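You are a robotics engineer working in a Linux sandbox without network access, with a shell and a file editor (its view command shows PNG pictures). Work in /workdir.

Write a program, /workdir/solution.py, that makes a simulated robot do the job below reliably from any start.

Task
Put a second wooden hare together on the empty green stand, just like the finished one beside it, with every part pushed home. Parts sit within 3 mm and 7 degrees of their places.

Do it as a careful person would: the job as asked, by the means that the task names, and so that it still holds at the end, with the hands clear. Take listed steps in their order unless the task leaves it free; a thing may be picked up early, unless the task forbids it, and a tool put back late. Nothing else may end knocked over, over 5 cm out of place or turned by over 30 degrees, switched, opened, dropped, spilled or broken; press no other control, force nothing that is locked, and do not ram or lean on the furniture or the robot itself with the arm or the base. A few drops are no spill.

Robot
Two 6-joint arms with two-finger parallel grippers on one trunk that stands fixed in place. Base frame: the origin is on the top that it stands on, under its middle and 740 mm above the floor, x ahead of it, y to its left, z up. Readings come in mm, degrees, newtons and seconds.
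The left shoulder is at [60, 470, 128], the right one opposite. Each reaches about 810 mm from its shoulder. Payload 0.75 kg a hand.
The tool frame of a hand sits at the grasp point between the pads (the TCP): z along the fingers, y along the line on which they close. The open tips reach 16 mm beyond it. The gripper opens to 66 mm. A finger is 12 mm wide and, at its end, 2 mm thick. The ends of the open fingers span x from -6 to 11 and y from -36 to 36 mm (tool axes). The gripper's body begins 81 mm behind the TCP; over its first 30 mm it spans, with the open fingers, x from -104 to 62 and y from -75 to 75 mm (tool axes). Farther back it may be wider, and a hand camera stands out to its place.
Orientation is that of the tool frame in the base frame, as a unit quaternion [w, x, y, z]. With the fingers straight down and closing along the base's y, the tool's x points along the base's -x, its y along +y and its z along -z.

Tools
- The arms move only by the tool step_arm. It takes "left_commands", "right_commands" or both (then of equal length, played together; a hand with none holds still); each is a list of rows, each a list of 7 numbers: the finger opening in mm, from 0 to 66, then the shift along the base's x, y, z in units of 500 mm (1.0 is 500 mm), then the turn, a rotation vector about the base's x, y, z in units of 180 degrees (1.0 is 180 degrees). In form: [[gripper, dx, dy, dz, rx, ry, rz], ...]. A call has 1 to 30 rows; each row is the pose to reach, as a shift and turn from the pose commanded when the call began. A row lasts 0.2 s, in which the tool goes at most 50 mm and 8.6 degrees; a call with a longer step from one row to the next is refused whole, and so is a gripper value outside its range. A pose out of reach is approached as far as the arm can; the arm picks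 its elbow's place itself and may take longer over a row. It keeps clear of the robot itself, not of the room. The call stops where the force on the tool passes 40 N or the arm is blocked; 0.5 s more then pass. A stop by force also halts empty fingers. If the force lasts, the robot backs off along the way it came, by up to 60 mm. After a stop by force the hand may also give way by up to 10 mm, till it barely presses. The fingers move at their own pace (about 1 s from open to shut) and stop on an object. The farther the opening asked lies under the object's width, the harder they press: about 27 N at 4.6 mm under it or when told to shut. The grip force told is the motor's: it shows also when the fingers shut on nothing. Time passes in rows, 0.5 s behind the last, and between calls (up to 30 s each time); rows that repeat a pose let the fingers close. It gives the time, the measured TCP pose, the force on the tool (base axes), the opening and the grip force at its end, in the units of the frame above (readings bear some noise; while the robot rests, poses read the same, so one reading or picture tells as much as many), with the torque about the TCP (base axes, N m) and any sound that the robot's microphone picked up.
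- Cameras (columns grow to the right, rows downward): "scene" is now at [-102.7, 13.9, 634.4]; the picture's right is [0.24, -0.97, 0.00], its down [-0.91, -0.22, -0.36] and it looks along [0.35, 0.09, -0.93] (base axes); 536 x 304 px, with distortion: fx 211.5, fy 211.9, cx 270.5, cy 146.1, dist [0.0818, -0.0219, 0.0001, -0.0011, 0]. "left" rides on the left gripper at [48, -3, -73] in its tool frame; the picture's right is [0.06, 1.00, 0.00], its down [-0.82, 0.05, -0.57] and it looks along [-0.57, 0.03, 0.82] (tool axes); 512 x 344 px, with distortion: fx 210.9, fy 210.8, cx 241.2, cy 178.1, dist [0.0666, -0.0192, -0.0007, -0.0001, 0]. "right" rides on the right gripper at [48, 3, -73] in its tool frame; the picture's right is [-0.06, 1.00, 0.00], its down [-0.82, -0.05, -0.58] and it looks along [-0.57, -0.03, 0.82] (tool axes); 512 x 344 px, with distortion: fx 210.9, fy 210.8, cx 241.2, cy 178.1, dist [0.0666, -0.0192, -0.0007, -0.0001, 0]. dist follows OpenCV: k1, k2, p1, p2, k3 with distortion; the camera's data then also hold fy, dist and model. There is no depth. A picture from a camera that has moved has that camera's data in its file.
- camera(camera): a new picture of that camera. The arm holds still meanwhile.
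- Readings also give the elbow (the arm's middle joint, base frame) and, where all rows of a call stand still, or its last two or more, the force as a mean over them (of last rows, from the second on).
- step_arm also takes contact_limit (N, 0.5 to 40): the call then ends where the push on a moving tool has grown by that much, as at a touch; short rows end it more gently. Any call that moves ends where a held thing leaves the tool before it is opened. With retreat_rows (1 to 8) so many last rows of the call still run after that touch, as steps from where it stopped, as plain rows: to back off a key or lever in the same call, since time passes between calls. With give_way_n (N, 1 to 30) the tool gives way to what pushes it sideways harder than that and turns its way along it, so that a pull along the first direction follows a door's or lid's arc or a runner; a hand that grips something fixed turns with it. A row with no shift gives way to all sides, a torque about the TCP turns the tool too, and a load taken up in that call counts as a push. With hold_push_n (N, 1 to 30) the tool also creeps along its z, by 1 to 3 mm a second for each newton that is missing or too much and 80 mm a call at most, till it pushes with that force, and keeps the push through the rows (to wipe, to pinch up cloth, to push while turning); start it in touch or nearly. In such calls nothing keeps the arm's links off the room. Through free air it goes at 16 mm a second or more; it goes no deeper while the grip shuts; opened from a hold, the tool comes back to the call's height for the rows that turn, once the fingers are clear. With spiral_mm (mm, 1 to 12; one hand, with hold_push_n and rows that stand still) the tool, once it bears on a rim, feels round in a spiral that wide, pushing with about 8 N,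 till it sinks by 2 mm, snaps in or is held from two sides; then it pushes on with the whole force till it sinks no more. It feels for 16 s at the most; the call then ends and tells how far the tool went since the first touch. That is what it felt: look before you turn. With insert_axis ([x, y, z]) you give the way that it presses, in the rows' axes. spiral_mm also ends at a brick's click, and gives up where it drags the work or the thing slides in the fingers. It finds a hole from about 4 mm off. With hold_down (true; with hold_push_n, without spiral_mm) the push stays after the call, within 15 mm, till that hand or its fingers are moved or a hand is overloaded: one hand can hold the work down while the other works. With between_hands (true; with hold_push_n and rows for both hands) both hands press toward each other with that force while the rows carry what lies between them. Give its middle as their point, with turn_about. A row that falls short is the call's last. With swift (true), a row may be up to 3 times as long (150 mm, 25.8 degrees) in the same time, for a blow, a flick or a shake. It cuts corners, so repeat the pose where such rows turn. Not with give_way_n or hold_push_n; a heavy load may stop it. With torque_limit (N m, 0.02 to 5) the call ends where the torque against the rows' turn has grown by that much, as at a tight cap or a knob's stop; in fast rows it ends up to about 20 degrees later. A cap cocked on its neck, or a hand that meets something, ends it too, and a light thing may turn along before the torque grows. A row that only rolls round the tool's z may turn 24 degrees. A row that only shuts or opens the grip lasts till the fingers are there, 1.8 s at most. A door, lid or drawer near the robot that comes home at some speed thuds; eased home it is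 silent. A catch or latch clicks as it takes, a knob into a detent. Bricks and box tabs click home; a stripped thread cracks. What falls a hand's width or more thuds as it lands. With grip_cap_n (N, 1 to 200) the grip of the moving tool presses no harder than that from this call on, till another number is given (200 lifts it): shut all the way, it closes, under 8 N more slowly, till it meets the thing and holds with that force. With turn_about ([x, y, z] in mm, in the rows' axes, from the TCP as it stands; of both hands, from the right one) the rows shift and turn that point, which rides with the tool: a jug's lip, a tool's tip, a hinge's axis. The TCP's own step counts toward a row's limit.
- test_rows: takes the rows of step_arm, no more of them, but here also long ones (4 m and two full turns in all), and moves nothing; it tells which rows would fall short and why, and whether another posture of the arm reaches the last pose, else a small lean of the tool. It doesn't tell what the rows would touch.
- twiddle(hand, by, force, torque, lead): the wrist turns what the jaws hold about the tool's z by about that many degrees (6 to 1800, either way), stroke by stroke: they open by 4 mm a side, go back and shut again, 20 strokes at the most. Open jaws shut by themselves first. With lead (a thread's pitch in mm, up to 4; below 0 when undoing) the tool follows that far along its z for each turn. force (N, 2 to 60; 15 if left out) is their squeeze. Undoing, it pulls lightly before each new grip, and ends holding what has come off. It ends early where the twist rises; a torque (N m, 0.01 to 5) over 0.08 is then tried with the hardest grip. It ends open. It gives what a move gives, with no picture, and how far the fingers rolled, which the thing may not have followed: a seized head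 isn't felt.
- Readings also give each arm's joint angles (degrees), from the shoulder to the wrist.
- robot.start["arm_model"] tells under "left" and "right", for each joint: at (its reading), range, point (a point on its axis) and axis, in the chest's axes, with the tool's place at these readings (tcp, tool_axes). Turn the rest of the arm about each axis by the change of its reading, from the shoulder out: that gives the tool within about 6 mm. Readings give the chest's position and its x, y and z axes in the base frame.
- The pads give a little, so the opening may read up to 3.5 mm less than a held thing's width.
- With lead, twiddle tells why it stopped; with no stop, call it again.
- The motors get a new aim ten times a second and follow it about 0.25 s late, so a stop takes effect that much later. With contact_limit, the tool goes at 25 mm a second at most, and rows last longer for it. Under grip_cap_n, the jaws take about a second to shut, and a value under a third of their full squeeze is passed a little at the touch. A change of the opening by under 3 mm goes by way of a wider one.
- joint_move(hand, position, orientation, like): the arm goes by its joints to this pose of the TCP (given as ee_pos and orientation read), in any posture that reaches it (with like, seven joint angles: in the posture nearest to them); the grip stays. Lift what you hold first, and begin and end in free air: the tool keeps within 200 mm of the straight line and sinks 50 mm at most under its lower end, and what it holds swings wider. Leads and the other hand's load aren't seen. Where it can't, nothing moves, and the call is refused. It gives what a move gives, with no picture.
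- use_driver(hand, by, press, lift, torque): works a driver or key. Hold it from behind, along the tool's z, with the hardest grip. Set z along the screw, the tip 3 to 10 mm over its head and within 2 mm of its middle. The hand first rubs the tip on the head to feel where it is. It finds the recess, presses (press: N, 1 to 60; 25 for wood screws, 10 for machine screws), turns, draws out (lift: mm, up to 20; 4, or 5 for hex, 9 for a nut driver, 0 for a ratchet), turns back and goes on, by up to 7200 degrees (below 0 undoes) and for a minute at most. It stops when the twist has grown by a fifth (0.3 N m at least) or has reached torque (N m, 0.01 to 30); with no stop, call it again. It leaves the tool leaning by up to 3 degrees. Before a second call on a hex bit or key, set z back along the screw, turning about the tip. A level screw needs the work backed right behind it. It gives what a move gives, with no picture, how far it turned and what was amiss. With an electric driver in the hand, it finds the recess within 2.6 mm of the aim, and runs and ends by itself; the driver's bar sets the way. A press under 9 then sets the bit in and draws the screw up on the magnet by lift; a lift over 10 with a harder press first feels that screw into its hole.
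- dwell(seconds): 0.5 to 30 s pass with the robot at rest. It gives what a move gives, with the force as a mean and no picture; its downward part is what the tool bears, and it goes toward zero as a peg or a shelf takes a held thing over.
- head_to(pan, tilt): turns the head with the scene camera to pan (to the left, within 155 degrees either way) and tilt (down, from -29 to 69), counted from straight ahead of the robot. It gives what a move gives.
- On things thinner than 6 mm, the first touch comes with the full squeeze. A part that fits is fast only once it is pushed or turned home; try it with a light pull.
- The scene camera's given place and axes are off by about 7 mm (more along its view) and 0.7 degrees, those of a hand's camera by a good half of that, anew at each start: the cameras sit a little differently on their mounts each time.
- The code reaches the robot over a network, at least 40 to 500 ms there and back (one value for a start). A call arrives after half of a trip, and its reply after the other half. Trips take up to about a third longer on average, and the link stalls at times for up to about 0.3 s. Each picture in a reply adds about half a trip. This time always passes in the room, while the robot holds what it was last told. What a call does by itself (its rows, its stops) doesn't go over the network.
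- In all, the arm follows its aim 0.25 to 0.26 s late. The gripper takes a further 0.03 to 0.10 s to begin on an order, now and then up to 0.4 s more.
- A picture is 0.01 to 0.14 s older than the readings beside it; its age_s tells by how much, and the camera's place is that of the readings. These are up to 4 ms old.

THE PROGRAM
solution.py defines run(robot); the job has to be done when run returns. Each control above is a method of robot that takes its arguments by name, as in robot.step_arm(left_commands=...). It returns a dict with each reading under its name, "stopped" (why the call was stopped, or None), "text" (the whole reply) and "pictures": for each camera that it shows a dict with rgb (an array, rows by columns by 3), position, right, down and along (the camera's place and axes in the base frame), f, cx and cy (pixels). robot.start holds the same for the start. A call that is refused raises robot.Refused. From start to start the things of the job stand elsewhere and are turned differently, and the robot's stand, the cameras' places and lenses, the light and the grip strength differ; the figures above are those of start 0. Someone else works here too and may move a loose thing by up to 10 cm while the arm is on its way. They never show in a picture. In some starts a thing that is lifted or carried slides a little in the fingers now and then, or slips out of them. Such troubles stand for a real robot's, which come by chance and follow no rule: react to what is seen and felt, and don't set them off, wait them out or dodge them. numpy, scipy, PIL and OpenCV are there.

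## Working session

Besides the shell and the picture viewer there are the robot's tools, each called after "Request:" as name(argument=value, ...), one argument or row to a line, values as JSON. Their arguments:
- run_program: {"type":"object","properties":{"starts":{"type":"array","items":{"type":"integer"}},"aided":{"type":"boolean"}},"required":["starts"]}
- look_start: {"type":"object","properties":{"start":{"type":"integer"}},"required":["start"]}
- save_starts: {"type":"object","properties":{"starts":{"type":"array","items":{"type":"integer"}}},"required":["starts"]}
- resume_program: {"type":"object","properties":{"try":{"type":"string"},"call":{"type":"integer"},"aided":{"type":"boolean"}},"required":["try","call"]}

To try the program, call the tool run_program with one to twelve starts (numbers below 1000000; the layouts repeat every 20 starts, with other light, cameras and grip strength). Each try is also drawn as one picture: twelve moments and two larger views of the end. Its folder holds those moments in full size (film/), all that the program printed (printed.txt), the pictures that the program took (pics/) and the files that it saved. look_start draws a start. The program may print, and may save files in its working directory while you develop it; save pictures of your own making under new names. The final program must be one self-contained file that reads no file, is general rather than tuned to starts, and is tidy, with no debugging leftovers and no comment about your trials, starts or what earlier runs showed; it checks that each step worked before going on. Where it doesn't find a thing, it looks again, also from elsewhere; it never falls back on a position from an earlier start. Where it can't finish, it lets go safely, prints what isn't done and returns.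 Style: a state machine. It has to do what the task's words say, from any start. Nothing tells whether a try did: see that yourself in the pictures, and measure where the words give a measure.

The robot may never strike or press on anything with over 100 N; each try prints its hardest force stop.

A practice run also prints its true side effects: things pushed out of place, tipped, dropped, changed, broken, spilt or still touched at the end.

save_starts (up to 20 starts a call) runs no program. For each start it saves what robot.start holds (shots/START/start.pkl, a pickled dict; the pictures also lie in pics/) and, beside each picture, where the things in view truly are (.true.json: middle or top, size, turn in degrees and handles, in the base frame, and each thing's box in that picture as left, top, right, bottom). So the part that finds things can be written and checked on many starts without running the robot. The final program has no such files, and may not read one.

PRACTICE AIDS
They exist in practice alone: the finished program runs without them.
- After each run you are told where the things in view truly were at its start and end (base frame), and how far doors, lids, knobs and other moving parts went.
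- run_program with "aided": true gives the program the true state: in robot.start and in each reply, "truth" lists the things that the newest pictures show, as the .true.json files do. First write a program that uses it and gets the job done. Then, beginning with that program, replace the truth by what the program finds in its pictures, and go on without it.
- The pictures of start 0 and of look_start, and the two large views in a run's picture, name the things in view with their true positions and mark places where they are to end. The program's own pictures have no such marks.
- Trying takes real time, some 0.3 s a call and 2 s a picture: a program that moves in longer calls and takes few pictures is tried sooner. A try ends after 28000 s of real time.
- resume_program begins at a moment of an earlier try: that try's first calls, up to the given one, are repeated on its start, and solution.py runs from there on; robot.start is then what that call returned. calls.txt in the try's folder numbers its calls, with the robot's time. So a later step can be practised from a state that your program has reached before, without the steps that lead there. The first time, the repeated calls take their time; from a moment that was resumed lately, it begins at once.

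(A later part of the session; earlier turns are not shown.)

```bash
cd /workdir; cat src/c_parts.py src/d_vision.py
```

```text
# ---------------------------------------------------------------- the robot's own shapes
# The hand frame has the tool's axes, and its origin midway between the fingertips.

DOWN = turn(Y, 180)
WRIST = Shape([(piece, BLACK) for piece in (
    box(-33, 20, -76, 76, -118, -94), box(20, 58, -24, 24, -128, -80),
    box(-107, -33, -32, 32, -158, -108), box(-50, 35, -40, 40, -250, -118))])
FOREARM_SHAPE = Shape([(prism(circle(48, 8), -20, 330)[:, [2, 0, 1]], BLACK)])
TRUNK = Shape([(piece, BLACK) for piece in (
    prism(circle(48, 16), 0, 46), prism(circle(34, 12), 46, 108),
    np.vstack([level(circle(24, 8), 108), level(circle(24, 8) - [130, 0], 600)]))])
ARM_BASE = Shape([(prism(circle(115, 12), 0, 30), BLACK), (prism(circle(70, 12), 30, 190), BLACK)])


@lru_cache(256)
def fingers(opening):
    """The tapered ends of both fingers, and their roots."""
    def section(side, z, x0, x1, inner, outer):
        return [[x, side * (opening / 2 + y), z] for x in (x0, x1) for y in (inner, outer)]

    ends, roots = [], []
    for side in (1, -1):
        waist = section(side, -45, -21.2, 14, 4.2, 21.3)
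        ends.append((section(side, 0, -5, 5, 0, 1.7) + waist, BLACK))
        roots.append((waist + section(side, -58, -33, 25, 5, 31) + section(side, -95, -33, 25, 6, 32), BLACK))
    return Shape(ends), Shape(roots)


def hand_shapes(hand, opening):
    return [(shape, hand) for shape in (*fingers(round(opening, 1)), WRIST)]


# ---------------------------------------------------------------- the things of the job
# A part's frame has x to the hare's front, y to its left and z up, as the part sits in the hare.

BOARD_TOP, STAND_TOP = 6.0, 22.0
RACK_SLOTS = shift(-45, 108, 19), shift(-45, 160, 19)


@dataclass(eq=False)
class Grasp:
    hand: np.ndarray
    width: float
    cost: float


@dataclass(eq=False)
class Kind:
    name: str
    shape: Shape
    seats: list                     # its places in the stand's frame
    travel: float                   # how far it slides on or in
    grasps: list
    rests: list                     # sides that may face up, each with the cost of setting it down so
    joint: tuple = (0, 0, 0)        # the point that enters first
    way: tuple = (0, 0, -1)         # the direction in which it goes home
    turns: int = 1                  # how many turns about z fill a seat alike

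    def __post_init__(self):
        self.paint, self.way = self.shape.pieces[0].paint, np.array(self.way, float)
        self.grasps = [grasp for grasp in self.grasps
                       if clearance(hand_shapes(grasp.hand, grasp.width + 3), [(self.shape, np.eye(4))], 1) > 0.8]


def hole(x, y, z, length, width=None, facing=Z):
    return level(rectangle(x, y, length, width), z), DARK, facing, 0


def grasps(centre, across, width, depth, best_lean, leans, cost=0.0):
    """Grasps that close along a line and come from above, leaning about that line.

    The fingertips reach depth beyond the centre. A negative lean lowers the hand's camera.
    """
    result = []
    for closing in (across, -across):
        upright = frame(np.c_[np.cross(Z, closing), closing, -Z], centre)
        result += [Grasp(upright @ turn(Y, lean) @ shift(z=depth), width, cost + ((lean - best_lean) / 30) ** 2)
                   for lean in leans]
    return result


def spins(count):
    return [turn(Z, 360 * k / count) for k in range(count)]


def rolled(angles):
    """The rests of a round thing that lies on its side."""
    return [(turn(Z, angle)[:3, 0], np.inf) for angle in angles]


def make_stand():
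    plate = prism(rounded(-48, 48, -60, 60, (30, 30, 24, 24)), BOARD_TOP, STAND_TOP)
    return Shape([(plate, GREEN), (peg(12, 12, STAND_TOP, 47, x=-10), WOOD)], [hole(20, 39.1, STAND_TOP, 8.5)])


def make_board():
    rack = rectangle(-45, 134, 26, 84)
    holders = (45, 168, 26, 32, 8.5, 8.5), (45, 112.5, 30, 24, 17.6, 9.5), (-6, -266.5, 30, 24, 17.6, 9.5)
    blocks = [(prism(outline, BOARD_TOP, 19), WOOD) for outline in (rack, *(rectangle(*h[:4]) for h in holders))]
    slots = [(level(rectangle(*h[:2], *h[4:]), 19), DARK, Z, k) for k, h in enumerate(holders, 2)]
    return Shape([(box(-95, 95, -330, 330, 0, BOARD_TOP), GREY), *blocks], slots)


def make_feet():
    toe = rounded(13.5, 46, 3, 21, (8.4, 0.5, 0.5, 8.4), 4)
    outlines = [rounded(-15, 13.5, -21, 21, (0.5, 6.6, 6.6, 0.5), 4), toe, toe * [1, -1]]
    shape = Shape([(slab(part, 0, 9, 0.5), WHITE) for part in outlines], [hole(0, 0, 9, 12), hole(0, 0, 0, 12, facing=-Z)])
    holds = [grasp for x, cost in ((2, 0), (12, 0.7), (24, 2), (34, 3))
             for z, extra in ((1.8, 0), (3.5, 0.7), (5, 2))
             for grasp in grasps((x, 0, z), Y, 42, 0, 0, range(-45, 46, 15), cost + extra)]
    return Kind("feet", shape, [shift(-10, 0, 22)], 25, holds, [(Z, 0)])


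def make_body():
    trunk = barrel((0, 6, 16, 28, 40, 50, 58, 64), (16.9, 22.75, 26.5, 27.2, 25.75, 22.75, 18, 11.7), 15, 40)
    trunk[:, 1] = trunk[:, 1].clip(-22, 22)
    y, z = (circle(1, 20) * [10.7, 12.2] + [0, 27.6]).T
    belly = np.c_[np.sqrt((27.1 - 0.0075 * (z - 25.5) ** 2) ** 2 - y ** 2), y, z]
    sides = [(level(rectangle(0, 42, 8), 22 * side)[:, [0, 2, 1]], DARK, side * Y, 0) for side in (1, -1)]
    shape = Shape([(trunk, BROWN), (peg(10, 10, 64, 84), WOOD), (ball((-28, 0, 16), 8.05, 20), WHITE)],
                  [hole(0, 0, 0, 12, facing=-Z), (belly, WHITE, unit(belly * [1, 1, 0]), 0), *sides])
    holds = grasps((0, 0, 36), Y, 44, 8, -15, range(-60, 61, 15))
    for angle in range(-30, 31, 15):
        holds += grasps((0, 0, 33), turn(Z, angle)[:3, 0], 54, 5, 0, range(-60, 61, 15), 4)
    rests = [(Z, 0), (Y, 1), (-Y, 1)] + rolled((0, 45, 135, 180, 225, 315))
    return Kind("body", shape, [shift(-10, 0, 31)], 16, holds, rests)


def make_collar():
    wing = np.array([[x, y, side * z] for x in (13.5, 20.9) for y, z in ((0, 1.2), (13, 3.75)) for side in (1, -1)])
    shape = Shape([(piece, RED) for piece in (slab(circle(15), -4, 4, 1), wing, wing * [1, -1, 1], ball((19.8, 0, 0), 3))],
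                  [hole(0, 0, 4, 10), hole(0, 0, -4, 10, facing=-Z)])
    holds = [grasp for angle in (0, -15, 15) for z, extra in ((-2.3, 0), (-1, 0.7), (0.5, 2))
             for grasp in grasps((0, 0, z), turn(Z, angle)[:3, 1], 30, 0, 0, range(-45, 46, 15), extra + abs(angle) / 8)]
    holds += [grasp for z, extra in ((-2.3, 3), (-1, 4)) for grasp in grasps((3, 0, z), X, 36, 0, 0, range(-45, 46, 15), extra)]
    return Kind("collar", shape, [shift(-10, 0, 99)], 20, holds, [(Z, 0)], (0, 0, -4))


def make_head():
    pieces = [(barrel(np.linspace(0, 34, 5), (14.5, 21.35, 22.8, 21.55, 15.95), 11, 40), BROWN),
              (ball((22.3, 0, 15), 2.9), PINK)]
    for side in (1, -1):
        pieces += [(ball((20.9, 3.8 * side, 10.7), np.array([2.8, 5.3, 3.7])), WHITE),
                   (ball((20.1, 8.7 * side, 22), np.array([1.85, 1.85, 2.4])), DARK)]
    shape = Shape(pieces, [hole(0, 0, 0, 10, facing=-Z), hole(0, 9.5, 34, 6, 8), hole(0, -9.5, 34, 6, 8)])
    holds = [grasp for angle in range(-45, 46, 15)
             for grasp in grasps((0, 0, 18), turn(Z, angle)[:3, 1], 46, 8, -15, range(-60, 61, 15), abs(angle) / 45)]
    holds += grasps((0, 0, 17), Y, 46, 6, 0, (-135, -120, 120, 135))
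    rests = [(Z, 0), (-Z, 1), (X, 6)] + rolled(range(60, 360, 60))
    return Kind("head", shape, [shift(-10, 0, 103)], 12, holds, rests)


def make_ear():
    def leaf(profile):
        return np.array(profile + [(-y, z) for y, z in profile[::-1]])

    blade = leaf([(5.8, 0), (7.95, 25), (7.5, 32), (2.7, 50.1), (0.7, 52)])
    inside = leaf([(2.1, 7.7), (4.5, 27.2), (3.8, 33), (0.9, 44.6)])
    shape = Shape([(slab(blade, -2.95, 2.95, 0.6)[:, [2, 0, 1]], BROWN), (peg(5.8, 8, 0, -11), WOOD)],
                  [(level(inside, 3)[:, [2, 0, 1]], PINK, X, 0)])
    holds = grasps((0, 0, 28), X, 6, 8, -15, range(-60, 61, 15)) + grasps((0, 0, 28), Y, 16, 8, -15, range(-60, 61, 15), 1)
    for x in (-2, 2):
        for z, width, cost in ((28, 16, 3), (40, 12.5, 5)):
            holds += grasps((x, 0, z), Y, width, 0, 0, (-60, -45, -30, 30, 45, 60), cost)
    return Kind("ear", shape, [shift(-10, -9.5, 137), shift(-10, 9.5, 137)], 11, holds, [(X, 0), (-X, 0)], (0, 0, -11))


def make_arm():
    plate = rounded(-8.55, 8.55, -30.8, 9, (8, 8, 4.6, 4.6), 4)
    plate[:, 0] *= np.interp(plate[:, 1], (-26, 1), (0.925, 1))
    shape = Shape([(slab(plate, 0, 8.8, 0.6)[:, [0, 2, 1]], BROWN), (peg(8, 8, 0, -12)[:, [0, 2, 1]], WOOD)])
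    holds = grasps((0, 4.4, -25), Y, 9, 2, 0, (-60, -50, -45, -40, 40, 45, 50, 60), 4)
    for y, side in ((6, 1), (4, -1)):
        for grasp in grasps((0, y, -7), X, 17, 0, 0, range(-75, 76, 15)):
            outward = np.degrees(np.arcsin(-grasp.hand[1, 2]))
            if (outward + 1) * side > 0:
                holds.append(Grasp(grasp.hand, grasp.width, min(((outward - 30) / 30) ** 2, 3) + (grasp.hand[1, 0] < 0)))
    seats = [shift(-10, 22, 73), shift(-10, -22, 73) @ turn(Z, 180)]
    rests = [(Z, 2), (X, 0), (-X, 0), (-Y, 0), (Y + 0.45 * Z, 0)]
    return Kind("arm", shape, seats, 12, holds, rests, (0, -12, 0), (0, -1, 0))


def make_egg():
    profile = CubicSpline((0, 3.3, 8.4, 15, 21.7, 28.4, 33.4), np.square((5.9, 9.7, 12, 12.95, 11.85, 8.6, 2)))
    bands = (0, 1.5, 4, 7, 10.7), (10.7, 13.1), (13.1, 16, 19), (19, 21.2), (21.2, 24, 26.5, 28.8, 30.8, 32.2, 33.1, 33.4)
    pieces = [(turned(band, np.sqrt(profile(band)), 28), (BLUE, WHITE)[k % 2]) for k, band in enumerate(bands)]
    shape = Shape(pieces + [(peg(8, 8, 0, -10), WOOD)])
    holds = [grasp for angle in range(0, 180, 15)
             for grasp in grasps((0, 0, 15), turn(Z, angle)[:3, 1], 26, 7, -30, range(-60, 61, 15))]
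    return Kind("egg", shape, [shift(20, 39, 21.7)], 10, holds, [(Z, 2)] + rolled((0, 30, 60)), (0, 0, -10), turns=4)


STAND, BOARD = make_stand(), make_board()
FEET, EGG, BODY, ARM, COLLAR, HEAD, EAR = KINDS = (
    make_feet(), make_egg(), make_body(), make_arm(), make_collar(), make_head(), make_ear())
NEEDS = {BODY: FEET, ARM: BODY, COLLAR: BODY, HEAD: COLLAR, EAR: HEAD}
HOSTS = {ARM: BODY, COLLAR: BODY, HEAD: BODY, EAR: HEAD}
UNKNOWN_PART = Shape([(prism(circle(32, 12), 0, 90), BROWN)])


def assembly(fitted):
    """The stand with these seats filled: pairs of a kind and the number of its seat."""
    return joined([(STAND, np.eye(4))] + [(kind.shape, kind.seats[number]) for kind, number in fitted])


FINISHED_HARE = assembly([(kind, number) for kind in KINDS for number in range(len(kind.seats))])


def pokes():
    """Poses of the shut hand, in an arm's frame, in which the fingertips touch the arm's outer face."""
    hands = [shift(z=-5) @ turn(Z, swing) @ turn(X, -lean) @ DOWN @ spin
             for swing in (-30, 0, 30) for lean in (45, 60) for spin in spins(4)]
    return [Grasp(shift(y=ARM.shape.high[1] - carry(hand, fingers(0)[0].points)[:, 1].min()) @ hand, 0, 0) for hand in hands]
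# ---------------------------------------------------------------- vision

Outline = namedtuple("Outline", "points pixels normals inner outer ends")
Fit = namedtuple("Fit", "pose score information count")
BOARD_TINT = np.array([0.08, 0.12])
# One row for each paint: weights of the colour terms in Picture.paints.
PAINT_WEIGHTS = np.array([
    [-1.62, -7.02, 4.43, -0.17, -1.13, -1.42, 1.05, -3.27, 0.49, 0.46, 0.55],
    [-3.99, 2.05, -1.35, 2.30, 1.84, 1.65, -1.98, 0.04, 0.78, 0.30, -0.56],
    [-2.47, 6.04, -1.21, -0.06, -2.22, 4.76, -1.52, 3.25, -1.63, -0.23, -0.31],
    [-3.32, 2.33, 4.37, -0.13, -1.24, -2.06, 1.93, -0.56, 1.78, 0.16, -0.09],
    [2.10, 1.72, 2.12, 2.95, -0.90, -0.96, -4.15, -1.02, -4.39, -0.64, -0.16],
    [5.06, -6.92, -7.22, -0.53, 1.13, 2.35, 1.90, 0.36, -0.28, -1.13, -0.20],
    [2.38, -3.96, -3.54, 0.51, 2.84, -0.25, 2.19, -0.23, 0.91, -0.31, -1.51],
    [-1.91, 6.93, -4.07, 0.18, -0.66, -0.23, -0.85, 0.90, -2.16, -0.62, 0.52],
    [4.36, -2.75, -4.67, -6.27, 0.67, -0.43, 3.33, 0.81, 2.79, 1.45, 2.41],
    [1.70, -4.78, 7.25, 0.83, 1.86, -0.51, -2.57, -0.43, 0.49, -0.09, -0.12],
    [-2.29, 6.36, 3.90, 0.39, -2.20, -2.91, 0.66, 0.16, 1.23, 0.65, -0.52]], np.float32)


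class Picture:
    """A camera picture with its lens, its pose and the things that ride in front of it."""

    def __init__(self, data, tint=BOARD_TINT):
        self.image = data["rgb"].astype(np.float32)
        self.size = np.array(self.image.shape[1::-1])
        self.focus = np.array([data["f"], data.get("fy", data["f"])])
        self.centre = np.array([data["cx"], data["cy"]])
        self.lens = data.get("dist", np.zeros(5))
        axes = Rotation.from_matrix(np.c_[data["right"], data["down"], data["along"]])
        self.pose = frame(axes.as_matrix(), data["position"])
        self.arm, self.riders = None, []
        self.balance(tint)

    def colours(self):
        """Red against green, green against blue, and brightness, all as logarithms."""
        red, green, blue = np.log(cv2.GaussianBlur(self.image, (0, 0), 0.6) + 8).transpose(2, 0, 1)
        return red - green, green - blue, (red + green + blue) / 3

    def balance(self, tint):
        """Works out how likely each paint is at each pixel, given the tint that the grey board has."""
        a, b, light = self.colours()
        cast = np.float32(tint - BOARD_TINT)
        a, b, c, local = (a - cast[0]) * 4, (b - cast[1]) * 4, (light - 4.4) * 1.5, light - cv2.blur(light, (55, 55))
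        terms = np.array([np.ones_like(a), a, b, c, a * a, a * b, b * b, a * c, b * c, c * c, local * 3])
        self.paints = softmax(np.tensordot(PAINT_WEIGHTS, terms, 1), axis=0)

    def project(self, points):
        """Pixels of points given in the camera's frame."""
        k1, k2, p1, p2, k3 = self.lens
        x, y = points[..., 0] / points[..., 2], points[..., 1] / points[..., 2]
        r = np.minimum(x * x + y * y, 2.6)
        gain = 1 + r * (k1 + r * (k2 + r * k3))
        u = x * gain + 2 * p1 * x * y + p2 * (r + 2 * x * x)
        v = y * gain + p1 * (r + 2 * y * y) + 2 * p2 * x * y
        return np.stack([u, v], -1) * self.focus + self.centre

    def pixels(self, points):
        local = carry(inverse(self.pose), points)
        local[..., 2] = np.maximum(local[..., 2], 5)
        return self.project(local)

    def rays(self, pixels):
        pixels = np.asarray(pixels, float)
        rays = np.concatenate([(pixels - self.centre) / self.focus, np.ones_like(pixels[..., :1])], -1)
        for _ in range(6):
            rays[..., :2] -= (self.project(rays) - pixels) / self.focus
        return rays @ self.pose[:3, :3].T

    def on_level(self, pixels, z):
        rays, eye = self.rays(pixels), self.pose[:3, 3]
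        return eye + rays * (z - eye[2]) / np.minimum(rays[..., 2:], -1e-3)

    def holds(self, pixels, margin=3):
        return ((pixels > margin) & (pixels < self.size - 1 - margin)).all(-1)


def sample(image, pixels):
    pixels = pixels.astype(np.float32)
    return cv2.remap(image, pixels[..., 0], pixels[..., 1], cv2.INTER_CUBIC, borderMode=cv2.BORDER_REPLICATE)


def entry(piece, eye, targets):
    """Where the rays from eye enter a convex piece: 1 is at the target, inf is a miss."""
    result = np.full(len(targets), np.inf)
    rays = targets - eye
    near = norm(np.cross(unit(rays), piece.middle - eye)) < piece.radius
    if near.any():
        slope = rays[near] @ piece.planes[:, :3].T
        where = -(piece.planes[:, :3] @ eye + piece.planes[:, 3]) / np.where(slope == 0, 1e-9, slope)
        first = np.where(slope < 0, where, -np.inf).max(1)
        last = np.where(slope >= 0, where, np.inf).min(1)
        result[near] = np.where((first < last) & (last > 0), first, np.inf)
    return result


def walk(corners, local, pixels, usable, spacing):
    """Even samples round a loop: its two corners, the blend of them and the outward normal."""
    following = np.roll(corners, -1)
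    a, b = pixels[corners], pixels[following]
    lengths = norm(b - a) + 1e-9
    marks = np.r_[0, np.cumsum(lengths)]
    count = int(min(marks[-1] / spacing, 400)) + 1
    along = (np.arange(count) + 0.5) * marks[-1] / count
    side = np.searchsorted(marks, along) - 1
    share = (along - marks[side]) / lengths[side]
    first, second = corners[side], following[side]
    blend = share * local[first, 2] / (share * local[first, 2] + (1 - share) * local[second, 2])
    winding = np.sign(np.sum(a[:, 0] * b[:, 1] - a[:, 1] * b[:, 0]))
    normals = (b - a)[side, ::-1] * [winding, -winding] / lengths[side, None]
    return np.c_[first, second, blend, normals][usable[first] & usable[second] & (marks[-1] > 6)]


def outline(picture, shape, pose, others=(), spacing=2.0):
    """Samples on those edges of the shape that the picture should show."""
    to_camera = inverse(picture.pose) @ pose
    eye = inverse(to_camera)[:3, 3]
    local = carry(to_camera, shape.points)
    usable = local[:, 2] > 8
    local[:, 2] = np.maximum(local[:, 2], 8)
    pixels = picture.project(local)
    flat = (local[:, :2] / local[:, 2:]).astype(np.float32)
    loops = []
    for index, piece in enumerate(shape.pieces):
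        hull = cv2.convexHull(flat[piece.corners], returnPoints=False)[:, 0]
        loops.append((piece.corners[hull], index, piece.paint, -1))
    for mark in shape.marks:
        facing = np.sum(unit(eye - shape.points[mark.corners]) * mark.normals, 1) > 0.25
        usable[mark.corners] &= facing
        if facing.any():
            loops.append((mark.corners, mark.piece, mark.paint, shape.pieces[mark.piece].paint))
    rows = [walk(loop[0], local, pixels, usable, spacing) for loop in loops]
    owner, inner, outer = np.repeat([loop[1:] for loop in loops], [len(r) for r in rows], 0).T
    rows = np.vstack(rows)
    ends, blend, normals = rows[:, :2].astype(int), rows[:, 2:3], rows[:, 3:]
    points = shape.points[ends[:, 0]] * (1 - blend) + shape.points[ends[:, 1]] * blend
    local = carry(to_camera, points)
    pixels = picture.project(local)
    keep = picture.holds(pixels) & (norm(local[:, :2]) < 1.5 * local[:, 2])

    beside = carry(picture.pose, local + level(normals, 0) * local[:, 2:] * 0.8 / picture.focus[0])
    limit = 1 - 1.5 / norm(local)
    behind = np.where(outer >= 0, -np.inf, np.inf)
    for number, (thing, place) in enumerate([(shape, pose), *others, *picture.riders]):
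        if number and thing is shape and place is pose:
            continue
        back = inverse(place)
        eye, targets = carry(back, picture.pose[:3, 3]), carry(back, beside)
        if not np.any(norm(np.cross(unit(targets - eye), thing.middle - eye)) < thing.radius):
            continue
        for index, piece in enumerate(thing.pieces):
            depth = entry(piece, eye, targets)
            if number == 0:
                depth[owner == index] = np.inf
            keep &= depth > limit
            nearer = depth < behind
            behind[nearer], outer[nearer] = depth[nearer], piece.paint
    keep &= outer != inner
    return Outline(points[keep], pixels[keep], normals[keep], inner[keep], outer[keep], rows[keep, :3])


def find_edges(picture, edges, reach):
    """How far outside each sample the picture's edge lies, and how convincing it is."""
    steps = np.arange(-reach - 3, reach + 3.01, 0.5)
    across = edges.pixels[:, None] + steps[:, None] * edges.normals[:, None]
    tangents = edges.normals[:, None, ::-1] * [1, -1]
    colours = sum(sample(picture.image, across + k * tangents) for k in (-0.8, 0, 0.8)) / 3
    slope = 2 * norm(gaussian_filter1d(colours, 1.2, axis=1, order=1))
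    contrast = slope / (gaussian_filter1d(colours.mean(2), 2, axis=1) + 25)
    inside = np.zeros(slope.shape)
    for paints, weight in ((edges.inner, 1.0), (edges.outer, -0.7)):
        for paint in np.unique(paints[paints >= 0]):
            inside[paints == paint] += weight * sample(picture.paints[paint], across[paints == paint])
    inside = uniform_filter1d(inside, 4, axis=1)
    quality = np.zeros(slope.shape)
    quality[:, 4:-4] = np.clip(0.2 + inside[:, :-8] - inside[:, 8:], 0.02, 1)
    quality[:, 1:-1] *= (slope[:, 1:-1] > slope[:, :-2]) & (slope[:, 1:-1] >= slope[:, 2:])
    quality *= contrast / (contrast + 0.08) * (np.abs(steps) <= reach)
    best = np.argmax(quality * np.exp(-0.5 * (steps / reach) ** 2), 1).clip(1, len(steps) - 2)
    before, peak, after = (slope[np.arange(len(best)), best + k] for k in (-1, 0, 1))
    fine = np.clip((before - after) / np.minimum(before - 2 * peak + after, -1e-6), -2, 2)
    return steps[best] + fine / 4, quality[np.arange(len(best)), best]


def leverage(picture, edges, pose, pivot):
    """Pixels by which each edge sample moves outward for each component of a nudge."""
    points = carry(pose, edges.points)
    local = carry(inverse(picture.pose), points)
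    normals = edges.normals * picture.focus
    pull = np.c_[normals, -np.sum(normals * local[:, :2], 1) / local[:, 2]] / local[:, 2:]
    pull = pull @ picture.pose[:3, :3].T
    return np.c_[pull, np.radians(np.cross(points - carry(pose, pivot), pull))]


def stiffness(spread, axes=np.eye(4)):
    """Information matrix of a pose known to within spread, along and about the given axes."""
    basis = np.kron(np.eye(2), axes[:3, :3])
    return basis @ np.diag(np.array(spread, float) ** -2) @ basis.T


def loosened(information, spread):
    """What is left of an information matrix under a further doubt of this spread."""
    return np.linalg.inv(np.linalg.inv(information) + np.diag(np.square(spread)))


def doubt(picture, reference):
    """Information matrix of a picture's pose against that of another: nearby postures agree best."""
    same_arm = picture.arm is not None and picture.arm is reference.arm
    spread = min(1.8, 0.05 + 0.015 * np.abs(picture.joints - reference.joints).sum()) if same_arm else 1.8
    return stiffness(spread * np.array([1, 1, 1, 0.2, 0.2, 0.2]))


def fit_together(pictures, guesses, others=(), reaches=(6, 4, 2.5, 1.5)):
    """Draws the edges of some shapes onto those of the pictures.

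    A guess is a shape, a pose and a prior that holds it near that pose. The last picture is taken to be
    where it says; the others may be a little off.
    """
    shapes, expected, priors = zip(*guesses)
    count, pivot = len(shapes), carry(expected[0], shapes[0].middle)
    prior = block_diag(*priors, *(doubt(picture, pictures[-1]) for picture in pictures[:-1]))
    state, poses = np.zeros((count + len(pictures), 6)), list(expected)
    for reach in reaches:
        rows = []
        for slot, picture in enumerate(pictures, count):
            error = nudge(np.eye(4), state[slot], pivot)
            placed = [(shape, error @ pose) for shape, pose in zip(shapes, poses)]
            for index, (shape, pose) in enumerate(placed):
                edges = outline(picture, shape, pose, [*placed, *others])
                lever = np.zeros((len(edges.points), *state.shape))
                if len(lever):
                    lever[:, index] = leverage(picture, edges, pose, shape.middle)
                    lever[:, slot] = leverage(picture, edges, pose, carry(inverse(pose), pivot))
                    rows.append(np.c_[lever[:, :-1].reshape(len(lever), -1), *find_edges(picture, edges, reach),
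                                      np.full(len(lever), index)])
        if sum(map(len, rows)) < 12:
            return [Fit(pose, 0.0, prior, 0) for _, pose, prior in guesses]
        rows = np.vstack(rows)
        lever, (offsets, quality, owner) = rows[:, :-3], rows[:, -3:].T
        step, scale = np.zeros(len(prior)), max(0.35, reach / 4)
        for power in (1, 1, 2, 2, 2):
            weights = quality / (1 + ((offsets - lever @ step) / scale) ** 2) ** power / (2 * scale) ** 2
            information = lever.T @ (lever * weights[:, None])
            step = np.linalg.solve(information + prior, lever.T @ (weights * offsets) - prior @ state[:-1].ravel())
        state[:-1] += step.reshape(-1, 6)
        poses = [nudge(pose, change, shape.middle) for pose, change, shape in zip(expected, state, shapes)]
    merit = quality * np.exp(-0.5 * ((offsets - lever @ step) / 0.7) ** 2)
    counts = np.bincount(owner.astype(int), minlength=count)
    return [Fit(poses[k], merit[owner == k].sum() / max(counts[k], 1), (information + prior)[6 * k:, 6 * k:][:6, :6], counts[k])
            for k in range(count)]


def fit(pictures, shape, pose, prior, others=(), reaches=(6, 4, 2.5, 1.5)):
    return fit_together(pictures, [(shape, pose, prior)], others, reaches)[0]


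def best_fit(pictures, shape, poses, prior, others=(), reaches=(6, 4, 2.5, 1.5, 1.5)):
    return max((fit(pictures, shape, pose, prior, others, reaches) for pose in poses), key=evidence)


def evidence(found):
    """Edges that were found count for a fit, and edges that are missing against it."""
    return found.count * (found.score - 0.25)


def grid(reach, step):
    """Level offsets within reach."""
    steps = np.arange(-(reach // step), reach // step + 1) * step
    offsets = level(np.stack(np.meshgrid(steps, steps), -1).reshape(-1, 2), 0)
    return offsets[norm(offsets) <= reach]


def slide(pictures, shape, pose, offsets, others=(), band=2.0):
    """Shifts a pose to where the paints change across its outline as they should. Returns merit and pose."""
    middle = carry(pose, shape.middle)
    merit = np.zeros(len(offsets))
    for picture in pictures:
        edges = outline(picture, shape, pose, others, 3.0)
        moved = picture.pixels(carry(pose, edges.points) + offsets[:, None])
        depth = max(1.2, band * picture.focus[0] / norm(middle - picture.pose[:3, 3]))
        for side in (1, -1):
            u, v = (moved - side * depth * edges.normals).round().clip(0, picture.size - 1).astype(int).transpose(2, 0, 1)
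            merit += side * picture.paints[edges.inner, v, u].sum(1)
        merit -= 0.25 * len(edges.inner)
    return merit.max(), shift(*offsets[merit.argmax()]) @ pose


def board_tint(pictures, board):
    """The tint with which a camera shows the grey board."""
    spots = carry(board, grid(330, 15) * [0.25, 1, 0] + [0, 0, BOARD_TOP])
    tints = []
    for picture in pictures:
        pixels = picture.pixels(spots)
        u, v = pixels[picture.holds(pixels)].astype(int).T
        a, b, light = (colour[v, u] for colour in picture.colours())
        tints.append(np.c_[a, b][(light > 4.4) & (np.abs(a - BOARD_TINT[0]) < 0.2)])
    tints = np.vstack(tints)
    return np.median(tints, 0) if len(tints) > 50 else BOARD_TINT


def cover(picture, things):
    """A mask of the pixels that these things take up, leaving out flat ground."""
    mask = np.zeros(picture.image.shape[:2], np.float32)
    for shape, pose in things:
        points = carry(pose, shape.points)
        pixels, ahead = picture.pixels(points).clip(-9000, 9000), carry(inverse(picture.pose), points)[:, 2] > 5
        for piece in shape.pieces:
            if piece.paint not in (GREEN, GREY) and ahead[piece.corners].any():
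                cv2.fillConvexPoly(mask, cv2.convexHull(np.int32(pixels[piece.corners].round())), 1)
    return mask


def vote(pictures, paints, points, known):
    """For each paint, how much of it the pictures show at each point of a field, where no known thing is in the way."""
    votes, voters = 0, 0.3
    for picture in pictures:
        pixels = picture.pixels(points)
        free = 1 - cv2.dilate(cover(picture, known + picture.riders), np.ones((5, 5)))
        weight = picture.holds(pixels) * sample(free, pixels).clip(0, 1)
        votes = votes + weight * np.array([sample(picture.paints[paint], pixels) for paint in paints])
        voters = voters + weight
    return votes / voters
```

```bash
cd /workdir; cat src/e_arm.py src/f_room.py
```

```text
# ---------------------------------------------------------------- arms

UPPER_ARM, FOREARM, HAND = np.array([59.55, 0, 300]), 300.0, 199.7
JOINT_RANGE = np.array([[-175, 175], [-104, 70], [2, 178], [-175, 175], [12, 126], [-175, 175]], float)
TOOL_TO_HAND = shift(2.9, 0, 16.5)
MAX_OPENING = 66.0


class Blocked(Exception):
    """A move did not get where it was meant to."""


class Arm:
    """One arm: its kinematics, its calibration, and moves that make up for the play of its joints."""

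    def __init__(self, robot, side):
        self.robot, self.side = robot, side
        self.sign = 1.0 if side == "right" else -1.0
        self.shoulder = np.add(robot.start["chest position"], robot.start["arm_model"][side]["point"][1])
        self.offsets = np.zeros(6)
        self.lag = np.zeros(6)
        self.strain = np.zeros(3)
        self.grip = MAX_OPENING
        self.read(robot.start)
        self.nominal_mount = inverse(self.tool(self.joints)) @ Picture(robot.start["pictures"][side]).pose
        self.mount = self.nominal_mount
        self.camera_to_hand = inverse(self.mount) @ TOOL_TO_HAND
        self.rest = self.joints_for(shift(330, -430 * self.sign, 270) @ DOWN)
        self.tint = BOARD_TINT
        self.load = None

    def read(self, reply):
        w, x, y, z = reply[self.side + "_orientation"]
        tool = frame(Rotation.from_quat([x, y, z, w]).as_matrix(), reply[self.side + "_ee_pos"])
        told = np.delete(reply[self.side + "_joint angles"], 2)
        joints = self.solve(tool)
        self.joints = joints if np.all(np.abs(joints - told) < 2) else told
        self.opening = reply[self.side + "_gripper_width"]
        self.force = np.array(reply.get(self.side + "_mean force", reply[self.side + "_force"]))
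        self.reply = reply

    def links(self, joints):
        """Elbow, wrist and tool frame at these joint angles."""
        waist = shift(*self.shoulder) @ turn(Z, self.sign * joints[0])
        elbow = waist @ turn(Y, joints[1]) @ shift(*UPPER_ARM) @ turn(Y, joints[2] - 90)
        wrist = elbow @ shift(FOREARM) @ turn(X, self.sign * joints[3]) @ turn(Y, joints[4])
        return elbow, wrist, wrist @ turn(X, self.sign * joints[5]) @ shift(HAND) @ turn(Y, 90)

    def tool(self, joints):
        return self.links(joints)[2]

    def solve(self, tool):
        """Joint angles for a tool frame; nan where it is out of reach."""
        wrist = tool[:3, 3] - HAND * tool[:3, 2] - self.shoulder
        upper = norm(UPPER_ARM)
        cosine = (wrist @ wrist - upper ** 2 - FOREARM ** 2) / (2 * upper * FOREARM)
        if abs(cosine) > 1:
            return np.full(6, np.nan)
        bend = np.arccos(cosine)
        lean = np.arctan2(norm(wrist[:2]), wrist[2]) - np.arctan2(FOREARM * np.sin(bend), upper + FOREARM * cosine)
        crank = np.arctan2(UPPER_ARM[0], UPPER_ARM[2])
        waist, shoulder, elbow = np.degrees([np.arctan2(wrist[1], wrist[0]), lean - crank, bend + crank])
        m = (turn(Z, waist) @ turn(Y, shoulder + elbow - 90)).T[:3, :3] @ (tool @ turn(Y, -90))[:3, :3]
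        roll, pitch, spin = np.degrees([np.arctan2(m[1, 0], -m[2, 0]), np.arccos(np.clip(m[0, 0], -1, 1)),
                                        np.arctan2(m[0, 1], m[0, 2])])
        return np.array([self.sign * waist, shoulder, elbow, self.sign * roll, pitch, self.sign * spin])

    def camera_at(self, joints):
        return self.tool(joints + self.offsets) @ self.mount

    def hand_at(self, joints):
        return self.camera_at(joints) @ self.camera_to_hand

    @property
    def hand(self):
        return self.hand_at(self.joints)

    def joints_for(self, hand):
        return self.solve(hand @ inverse(self.mount @ self.camera_to_hand)) - self.offsets

    def slack(self, joints):
        """Degrees to the nearest joint limit; negative where the posture is out of reach."""
        if np.isnan(joints).any():
            return -1.0
        stretched = joints[2] - 25
        return min(np.min(joints - JOINT_RANGE[:, 0]), np.min(JOINT_RANGE[:, 1] - joints), stretched)

    def play(self):
        """By how much each joint trails its command; the shoulder's grows with its load."""
        elbow, wrist, _ = self.links(self.joints)
        reach = norm(wrist[:2, 3] - self.shoulder[:2])
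        return np.array([0.12, np.clip(0.1 + 0.0016 * reach, 0.4, 0.95), 0.45, 0.2, 0.22, 0.15])

    def call(self, rows, **options):
        rows = [[float(self.grip), *map(float, np.r_[row[:3] / 500, row[3:] / 180])] for row in rows]
        try:
            reply = self.robot.step_arm(**{self.side + "_commands": rows}, **options)
        except self.robot.Refused as refusal:
            raise Blocked(str(refusal)) from refusal
        self.read(reply)
        if self.load and self.opening < 0.6 * self.load.width:
            raise Blocked(f"the {self.load.kind.name} slipped out of the fingers")
        return reply

    def follow(self, path, pace=45.0):
        """Runs through a list of joint angles, pace mm a row at most."""
        play, last, lag, aims = self.play(), self.joints, self.lag, []
        for joints in path:
            lag = np.where(np.abs(joints - last) > 0.03, np.sign(joints - last) * play, lag)
            aims.append(joints + lag)
            last = joints
        rows, last = [], self.joints + self.lag
        for aim in aims:
            count = 1
            while True:
                poses = [self.tool(last + (aim - last) * k / count) for k in range(count + 1)]
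                steps = np.array([difference(b, a) for a, b in zip(poses, poses[1:])])
                excess = max(norm(steps[:, :3]).max() / pace, norm(steps[:, 3:]).max() / 8.2)
                if excess <= 1:
                    break
                count = max(count + 1, int(count * excess))
            rows += poses[1:]
            last = aim
        origin = self.tool(self.joints + self.lag)
        while rows:
            now, rows = rows[:21], rows[21:]
            stopped = self.call([difference(row, origin) for row in now])["stopped"]
            if stopped:
                self.lag = np.zeros(6)
                raise Blocked(stopped)
            origin = now[-1]
        self.lag = np.clip(last - self.joints, -play, play)

    def line(self, hand, step=8.0):
        """Joint angles along the straight line from here to a pose of the hand."""
        start = self.hand
        change = difference(hand, start)
        count = int(max(norm(change[:3]) / step, norm(change[3:]) / 6)) + 1
        path = [self.joints_for(nudge(start, change * (k + 1) / count)) for k in range(count)]
        if np.isnan(path).any():
            raise Blocked("out of reach")
        return path

    def glide(self, hand, pace=15.0):
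        self.follow(self.line(hand, min(pace, 8)), pace)

    def correct(self, hand, point, spread):
        """One small move of a point of the hand toward where it should be.

        Every joint that moves adds some scatter, and one that turns back through its play adds more,
        so only those are moved that are worth it.
        """
        here, before = self.hand, self.joints
        error = difference(hand, here, point) / spread
        effect = np.array([difference(self.hand_at(before + 0.1 * e), here, point) / 0.1 / spread for e in np.eye(6)]).T
        options = []
        for moved in map(np.array, product((True, False), repeat=6)):
            columns, step = effect[:, moved], np.zeros(6)
            step[moved] = np.linalg.solve(columns.T @ columns + 0.02 * np.eye(moved.sum()), columns.T @ error)
            scatter = moved * np.where(step * self.lag > 0, 0.02, 0.1)
            options.append((np.sum((error - effect @ step) ** 2) + np.sum((effect * scatter) ** 2), step))
        step = min(options, key=itemgetter(0))[1]
        if step.any():
            self.follow([before + step])
            taut = (self.joints - before) * np.sign(step) > 0.05
            self.lag = np.where(taut, np.sign(step) * self.play(), self.lag)

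    def creep(self, hand, way, point=(0, 0, 0), stride=2.0, push=3.5, spread=0.4):
        """Inches along a way toward a pose of the hand, keeping a point of it on that line.

        It stops when the hand has fallen push mm behind its orders, and returns the distance left.
        """
        def remaining():
            return difference(hand, self.hand, point)[:3] @ way

        spread = np.r_[spread + 0.3 * np.abs(way), 0.8, 0.8, 0.8]
        behind, left = 0.0, remaining()
        for _ in range(int(max(left, 0) / stride + push) + 5):
            if left < 0.7 or behind > push:
                break
            step = min(left, stride)
            self.correct(shift(*(step - left) * way) @ hand, point, spread)
            done, left = left - remaining(), remaining()
            behind = behind + step - done if done < 0.6 * step else behind / 3
        self.strain = self.strain + behind * way
        return left

    def relax(self):
        """Takes back the orders that the hand could not follow, so that it stops pressing."""
        strain, self.strain = self.strain, np.zeros(3)
        if norm(strain) > 1:
            self.call([np.r_[-strain, 0, 0, 0]])

        self.grip = float(np.clip(opening, 0, MAX_OPENING))
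        self.call([np.zeros(6)])

    def shapes(self, joints=None, opening=None):
        """The hand, the forearm and what the hand holds, as they would be at these joint angles."""
        joints = self.joints if joints is None else joints
        elbow, _, tool = self.links(joints + self.offsets)
        hand = tool @ self.mount @ self.camera_to_hand
        held = [(self.load.kind.shape, hand @ self.load.in_hand)] if self.load else []
        return hand_shapes(hand, self.opening if opening is None else opening) + [(FOREARM_SHAPE, elbow)] + held

    def look(self):
        picture = Picture(self.robot.camera(camera=self.side)["pictures"][self.side], self.tint)
        picture.arm, picture.joints, picture.opening = self, self.joints, self.opening
        return self.place(picture)

    def place(self, picture):
        """Gives one of this arm's pictures its pose according to the calibration."""
        picture.pose = self.camera_at(picture.joints)
        picture.riders = hand_shapes(picture.pose @ self.camera_to_hand, picture.opening)[:2]
        return picture

    def viewpoint(self, target, azimuth, elevation, distance):
        """The pose of the hand whose camera looks at a point, just clear of the fingers."""
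        hand = turn(Z, azimuth) @ turn(Y, elevation - 63) @ DOWN
        eye = target - distance * (turn(Z, azimuth) @ turn(Y, elevation))[:3, 0]
        return shift(*(eye - (hand @ inverse(self.camera_to_hand))[:3, 3])) @ hand

    def find_fingers(self, pictures):
        """Measures how the camera sits on the hand, from the open fingers in its pictures."""
        view = copy.copy(pictures[0])
        view.pose, view.riders = np.eye(4), []
        view.image = np.mean([picture.image for picture in pictures], 0)
        view.paints = np.broadcast_to(1 / (1 + (view.image.mean(2) / 105) ** 6), view.paints.shape)
        ends, roots = fingers(round(view.opening, 1))
        pose = inverse(self.nominal_mount) @ TOOL_TO_HAND
        offsets = np.vstack([grid(16, 1.5) + depth * Z for depth in range(-20, 21, 2)])
        pose = slide([view], ends, pose, offsets, [(roots, pose)])[1]
        for reaches in ((8, 6, 4), (4, 3, 2, 2)):
            pose = fit([view], ends, pose, stiffness((4, 4, 4, 0.2, 0.2, 0.2)), [(roots, pose)], reaches).pose
        self.camera_to_hand = pose
        self.mount = TOOL_TO_HAND @ inverse(pose)


def calibrate(arms, sightings, stand):
    """Finds joint offsets and camera mounts under which all sightings show the stand in one place.

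    A sighting is an arm, its joint angles, the stand's pose in its camera, and a weighting matrix.
    """
    seats = [TOOL_TO_HAND @ inverse(arm.camera_to_hand) for arm in arms]
    spread = np.r_[np.tile([1, 1, 1, 2.5, 1.5, 2, 1.5, 1.5, 1.5, 0.4, 0.4, 0.4], len(arms)), 10, 10, 3]

    def misfit(values):
        for arm, seat, own in zip(arms, seats, values[:-3].reshape(-1, 12)):
            arm.offsets, arm.mount = own[:6], nudge(seat, own[6:], inverse(seat)[:3, 3])
        pose = nudge(stand, np.r_[values[-3:-1], 0, 0, 0, values[-1]])
        errors = [weight @ difference(arm.camera_at(joints) @ seen, pose, STAND.middle)
                  for arm, joints, seen, weight in sightings]
        return np.concatenate([*errors, values / spread])

    values = least_squares(misfit, np.zeros(len(spread)), loss="soft_l1", xtol=1e-4).x
    misfit(values)
    return nudge(stand, np.r_[values[-3:-1], 0, 0, 0, values[-1]])
# ---------------------------------------------------------------- the room

TABLE = Shape([(box(-900, 900, -1200, 1200, -50, 0), OAK)])
TABLE.skin = np.zeros((0, 3))
LOOKOUTS = (45, 0), (60, 10), (30, 30), (45, 40), (60, 50), (75, 40), (60, 110), (80, 120)


@dataclass(eq=False)
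class Part:
    kind: Kind
    pose: np.ndarray                # where it lies
    certainty: np.ndarray           # information matrix of that pose
    in_hand: np.ndarray = None      # while it is held: its pose in the hand's frame,
    gripped: np.ndarray = None      # that pose as it was after the grip or the last slip,
    width: float = 0.0              # and the opening of the fingers

    @property
    def middle(self):
        return carry(self.pose, self.kind.shape.middle)


class Room:
    """What is known to stand where, and the ways that keep clear of it."""

    def __init__(self, arms):
        self.arms = arms
        self.stand = self.board = self.model = None
        self.loose, self.unknown = [], []
        self.fitted, self.hare = [], STAND

    def set_fitted(self, fitted):
        self.fitted, self.hare = fitted, assembly(fitted)

    def free_seats(self, kind):
        return [number for number in range(len(kind.seats)) if (kind, number) not in self.fitted]

    def missing(self):
        """The kinds of which a part is needed but not yet found."""
        return [kind for kind in KINDS if sum(part.kind is kind for part in self.loose) < len(self.free_seats(kind))]

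    def floor(self):
        return [(TABLE, np.eye(4))] + [(BOARD, self.board)] * (self.board is not None)

    def things(self, without=None):
        standing = [(self.hare, self.stand), (FINISHED_HARE, self.model)]
        standing += [(part.kind.shape, part.pose) for part in self.loose if part is not without and part.in_hand is None]
        return [thing for thing in standing if thing[1] is not None]

    def other(self, arm):
        return self.arms[self.arms[0] is arm]

    def fixtures(self):
        return [(TRUNK, np.eye(4))] + [(ARM_BASE, shift(*arm.shoulder[:2])) for arm in self.arms]

    def obstacles(self, without=None):
        unknown = [(UNKNOWN_PART, shift(*spot[:2])) for spot in self.unknown]
        return self.floor() + self.things(without) + self.fixtures() + unknown

    def support(self, points):
        """Height of the table, the board or the stand under each point."""
        def over(shape, pose):
            return (np.abs(carry(inverse(pose), points)[..., :2]) < shape.high[:2]).all(-1)

        return np.maximum(over(BOARD, self.board) * BOARD_TOP, over(STAND, self.stand) * STAND_TOP)

    def laid(self, shape, pose):
        """A pose raised or lowered till the shape touches what is under it."""
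        points = carry(pose, shape.skin)
        return shift(z=(self.support(points) - points[:, 2]).max()) @ pose

    def route(self, arm, goal, margin):
        """Postures that lead to the goal clear of everything, or None."""
        def raised(joints, height):
            hand = arm.hand_at(joints)
            inward = unit(np.r_[(arm.shoulder - hand[:3, 3])[:2], 0])
            for pull in range(0, 200, 20):
                lifted = arm.joints_for(shift(*(height * Z + pull * inward)) @ hand)
                if lifted[2] > 30:
                    lifted[5] = joints[5] if abs(lifted[5] - joints[5]) > 90 else lifted[5]
                    return lifted.clip(JOINT_RANGE[:, 0] + 3, JOINT_RANGE[:, 1] - 3)
            return joints

        def clear(a, b):
            sweep = np.abs(b - a) @ [9, 8, 7, 4, 4, 2]
            for share in np.random.default_rng(0).permutation(np.linspace(0, 1, int(sweep / 20) + 2)):
                shapes = arm.shapes(a + (b - a) * share, opening)
                need = min(margin, *(gap + norm(difference(shapes[0][1], hand)[:3]) / 8 for hand, gap in ends))
                if clearance(shapes, obstacles, need) < need:
                    return False
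            return True

        opening = max(arm.opening, arm.grip)
        obstacles = self.obstacles() + self.other(arm).shapes()
        ends = [(arm.hand_at(joints), clearance(arm.shapes(joints, opening), obstacles) - 2) for joints in (arm.joints, goal)]
        if ends[1][1] < -4:
            return None
        if clear(arm.joints, goal):
            return [goal]
        heights = (0, 40, 80, 130, 190, 250)
        ups = {h: raised(arm.joints, h) if h else arm.joints for h in heights}
        downs = {h: raised(goal, h) if h else goal for h in heights}
        can_rise = lru_cache(None)(lambda h: not h or clear(arm.joints, ups[h]))
        can_sink = lru_cache(None)(lambda h: not h or clear(downs[h], goal))
        for up, down in sorted(product(heights, heights), key=sum)[1:]:
            if can_rise(up) and can_sink(down) and clear(ups[up], downs[down]):
                return [ups[up]] * (up > 0) + [downs[down]] * (down > 0) + [goal]
        return None

    def go(self, arm, goal, margin):
        route = self.route(arm, goal, margin) if arm.slack(goal) > 0 else None
        if route is None:
            raise Blocked("no clear way")
        arm.follow(route)
        if norm(difference(arm.hand, arm.hand_at(goal))[:3]) > 25:
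            raise Blocked("the arm fell short")

    def park(self, arm):
        if np.abs(arm.joints - arm.rest).max() > 4:
            self.go(arm, arm.rest, 30)

    def travel(self, arm, hand, margin=18.0):
        self.park(self.other(arm))
        self.go(arm, arm.joints_for(hand), margin)

    def hidden(self, point, eye, others):
        """Whether one of these things stands between an eye and a point."""
        for shape, pose in others:
            back = inverse(pose)
            if any(entry(piece, carry(back, eye), carry(back, [point]))[0] < 0.9 for piece in shape.pieces):
                return True
        return False

    def lookouts(self, point, earlier, others, distance, elevation=45):
        """Arms and hand poses for a close look at a point: first those that add most to earlier pictures."""
        options, obstacles = [], self.obstacles()
        for arm, azimuth, (slope, extra) in product(self.arms, range(0, 360, 30), LOOKOUTS):
            hand = arm.viewpoint(point, azimuth, slope, distance + extra)
            joints, eye = arm.joints_for(hand), carry(hand, inverse(arm.camera_to_hand)[:3, 3])
            if arm.slack(joints) > 5:
                apart = min([angle_between(eye - point, picture.pose[:3, 3] - point) for picture in earlier] + [70])
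                cost = extra / 30 + abs(slope - elevation) / 25 - apart / 12 + np.abs(joints - arm.joints).max() / 120
                options.append((cost, arm, hand, joints, eye))
        for _, arm, hand, joints, eye in sorted(options, key=itemgetter(0)):
            if clearance(arm.shapes(joints, MAX_OPENING), obstacles, 22) >= 22 and not self.hidden(point, eye, others):
                yield arm, hand
```

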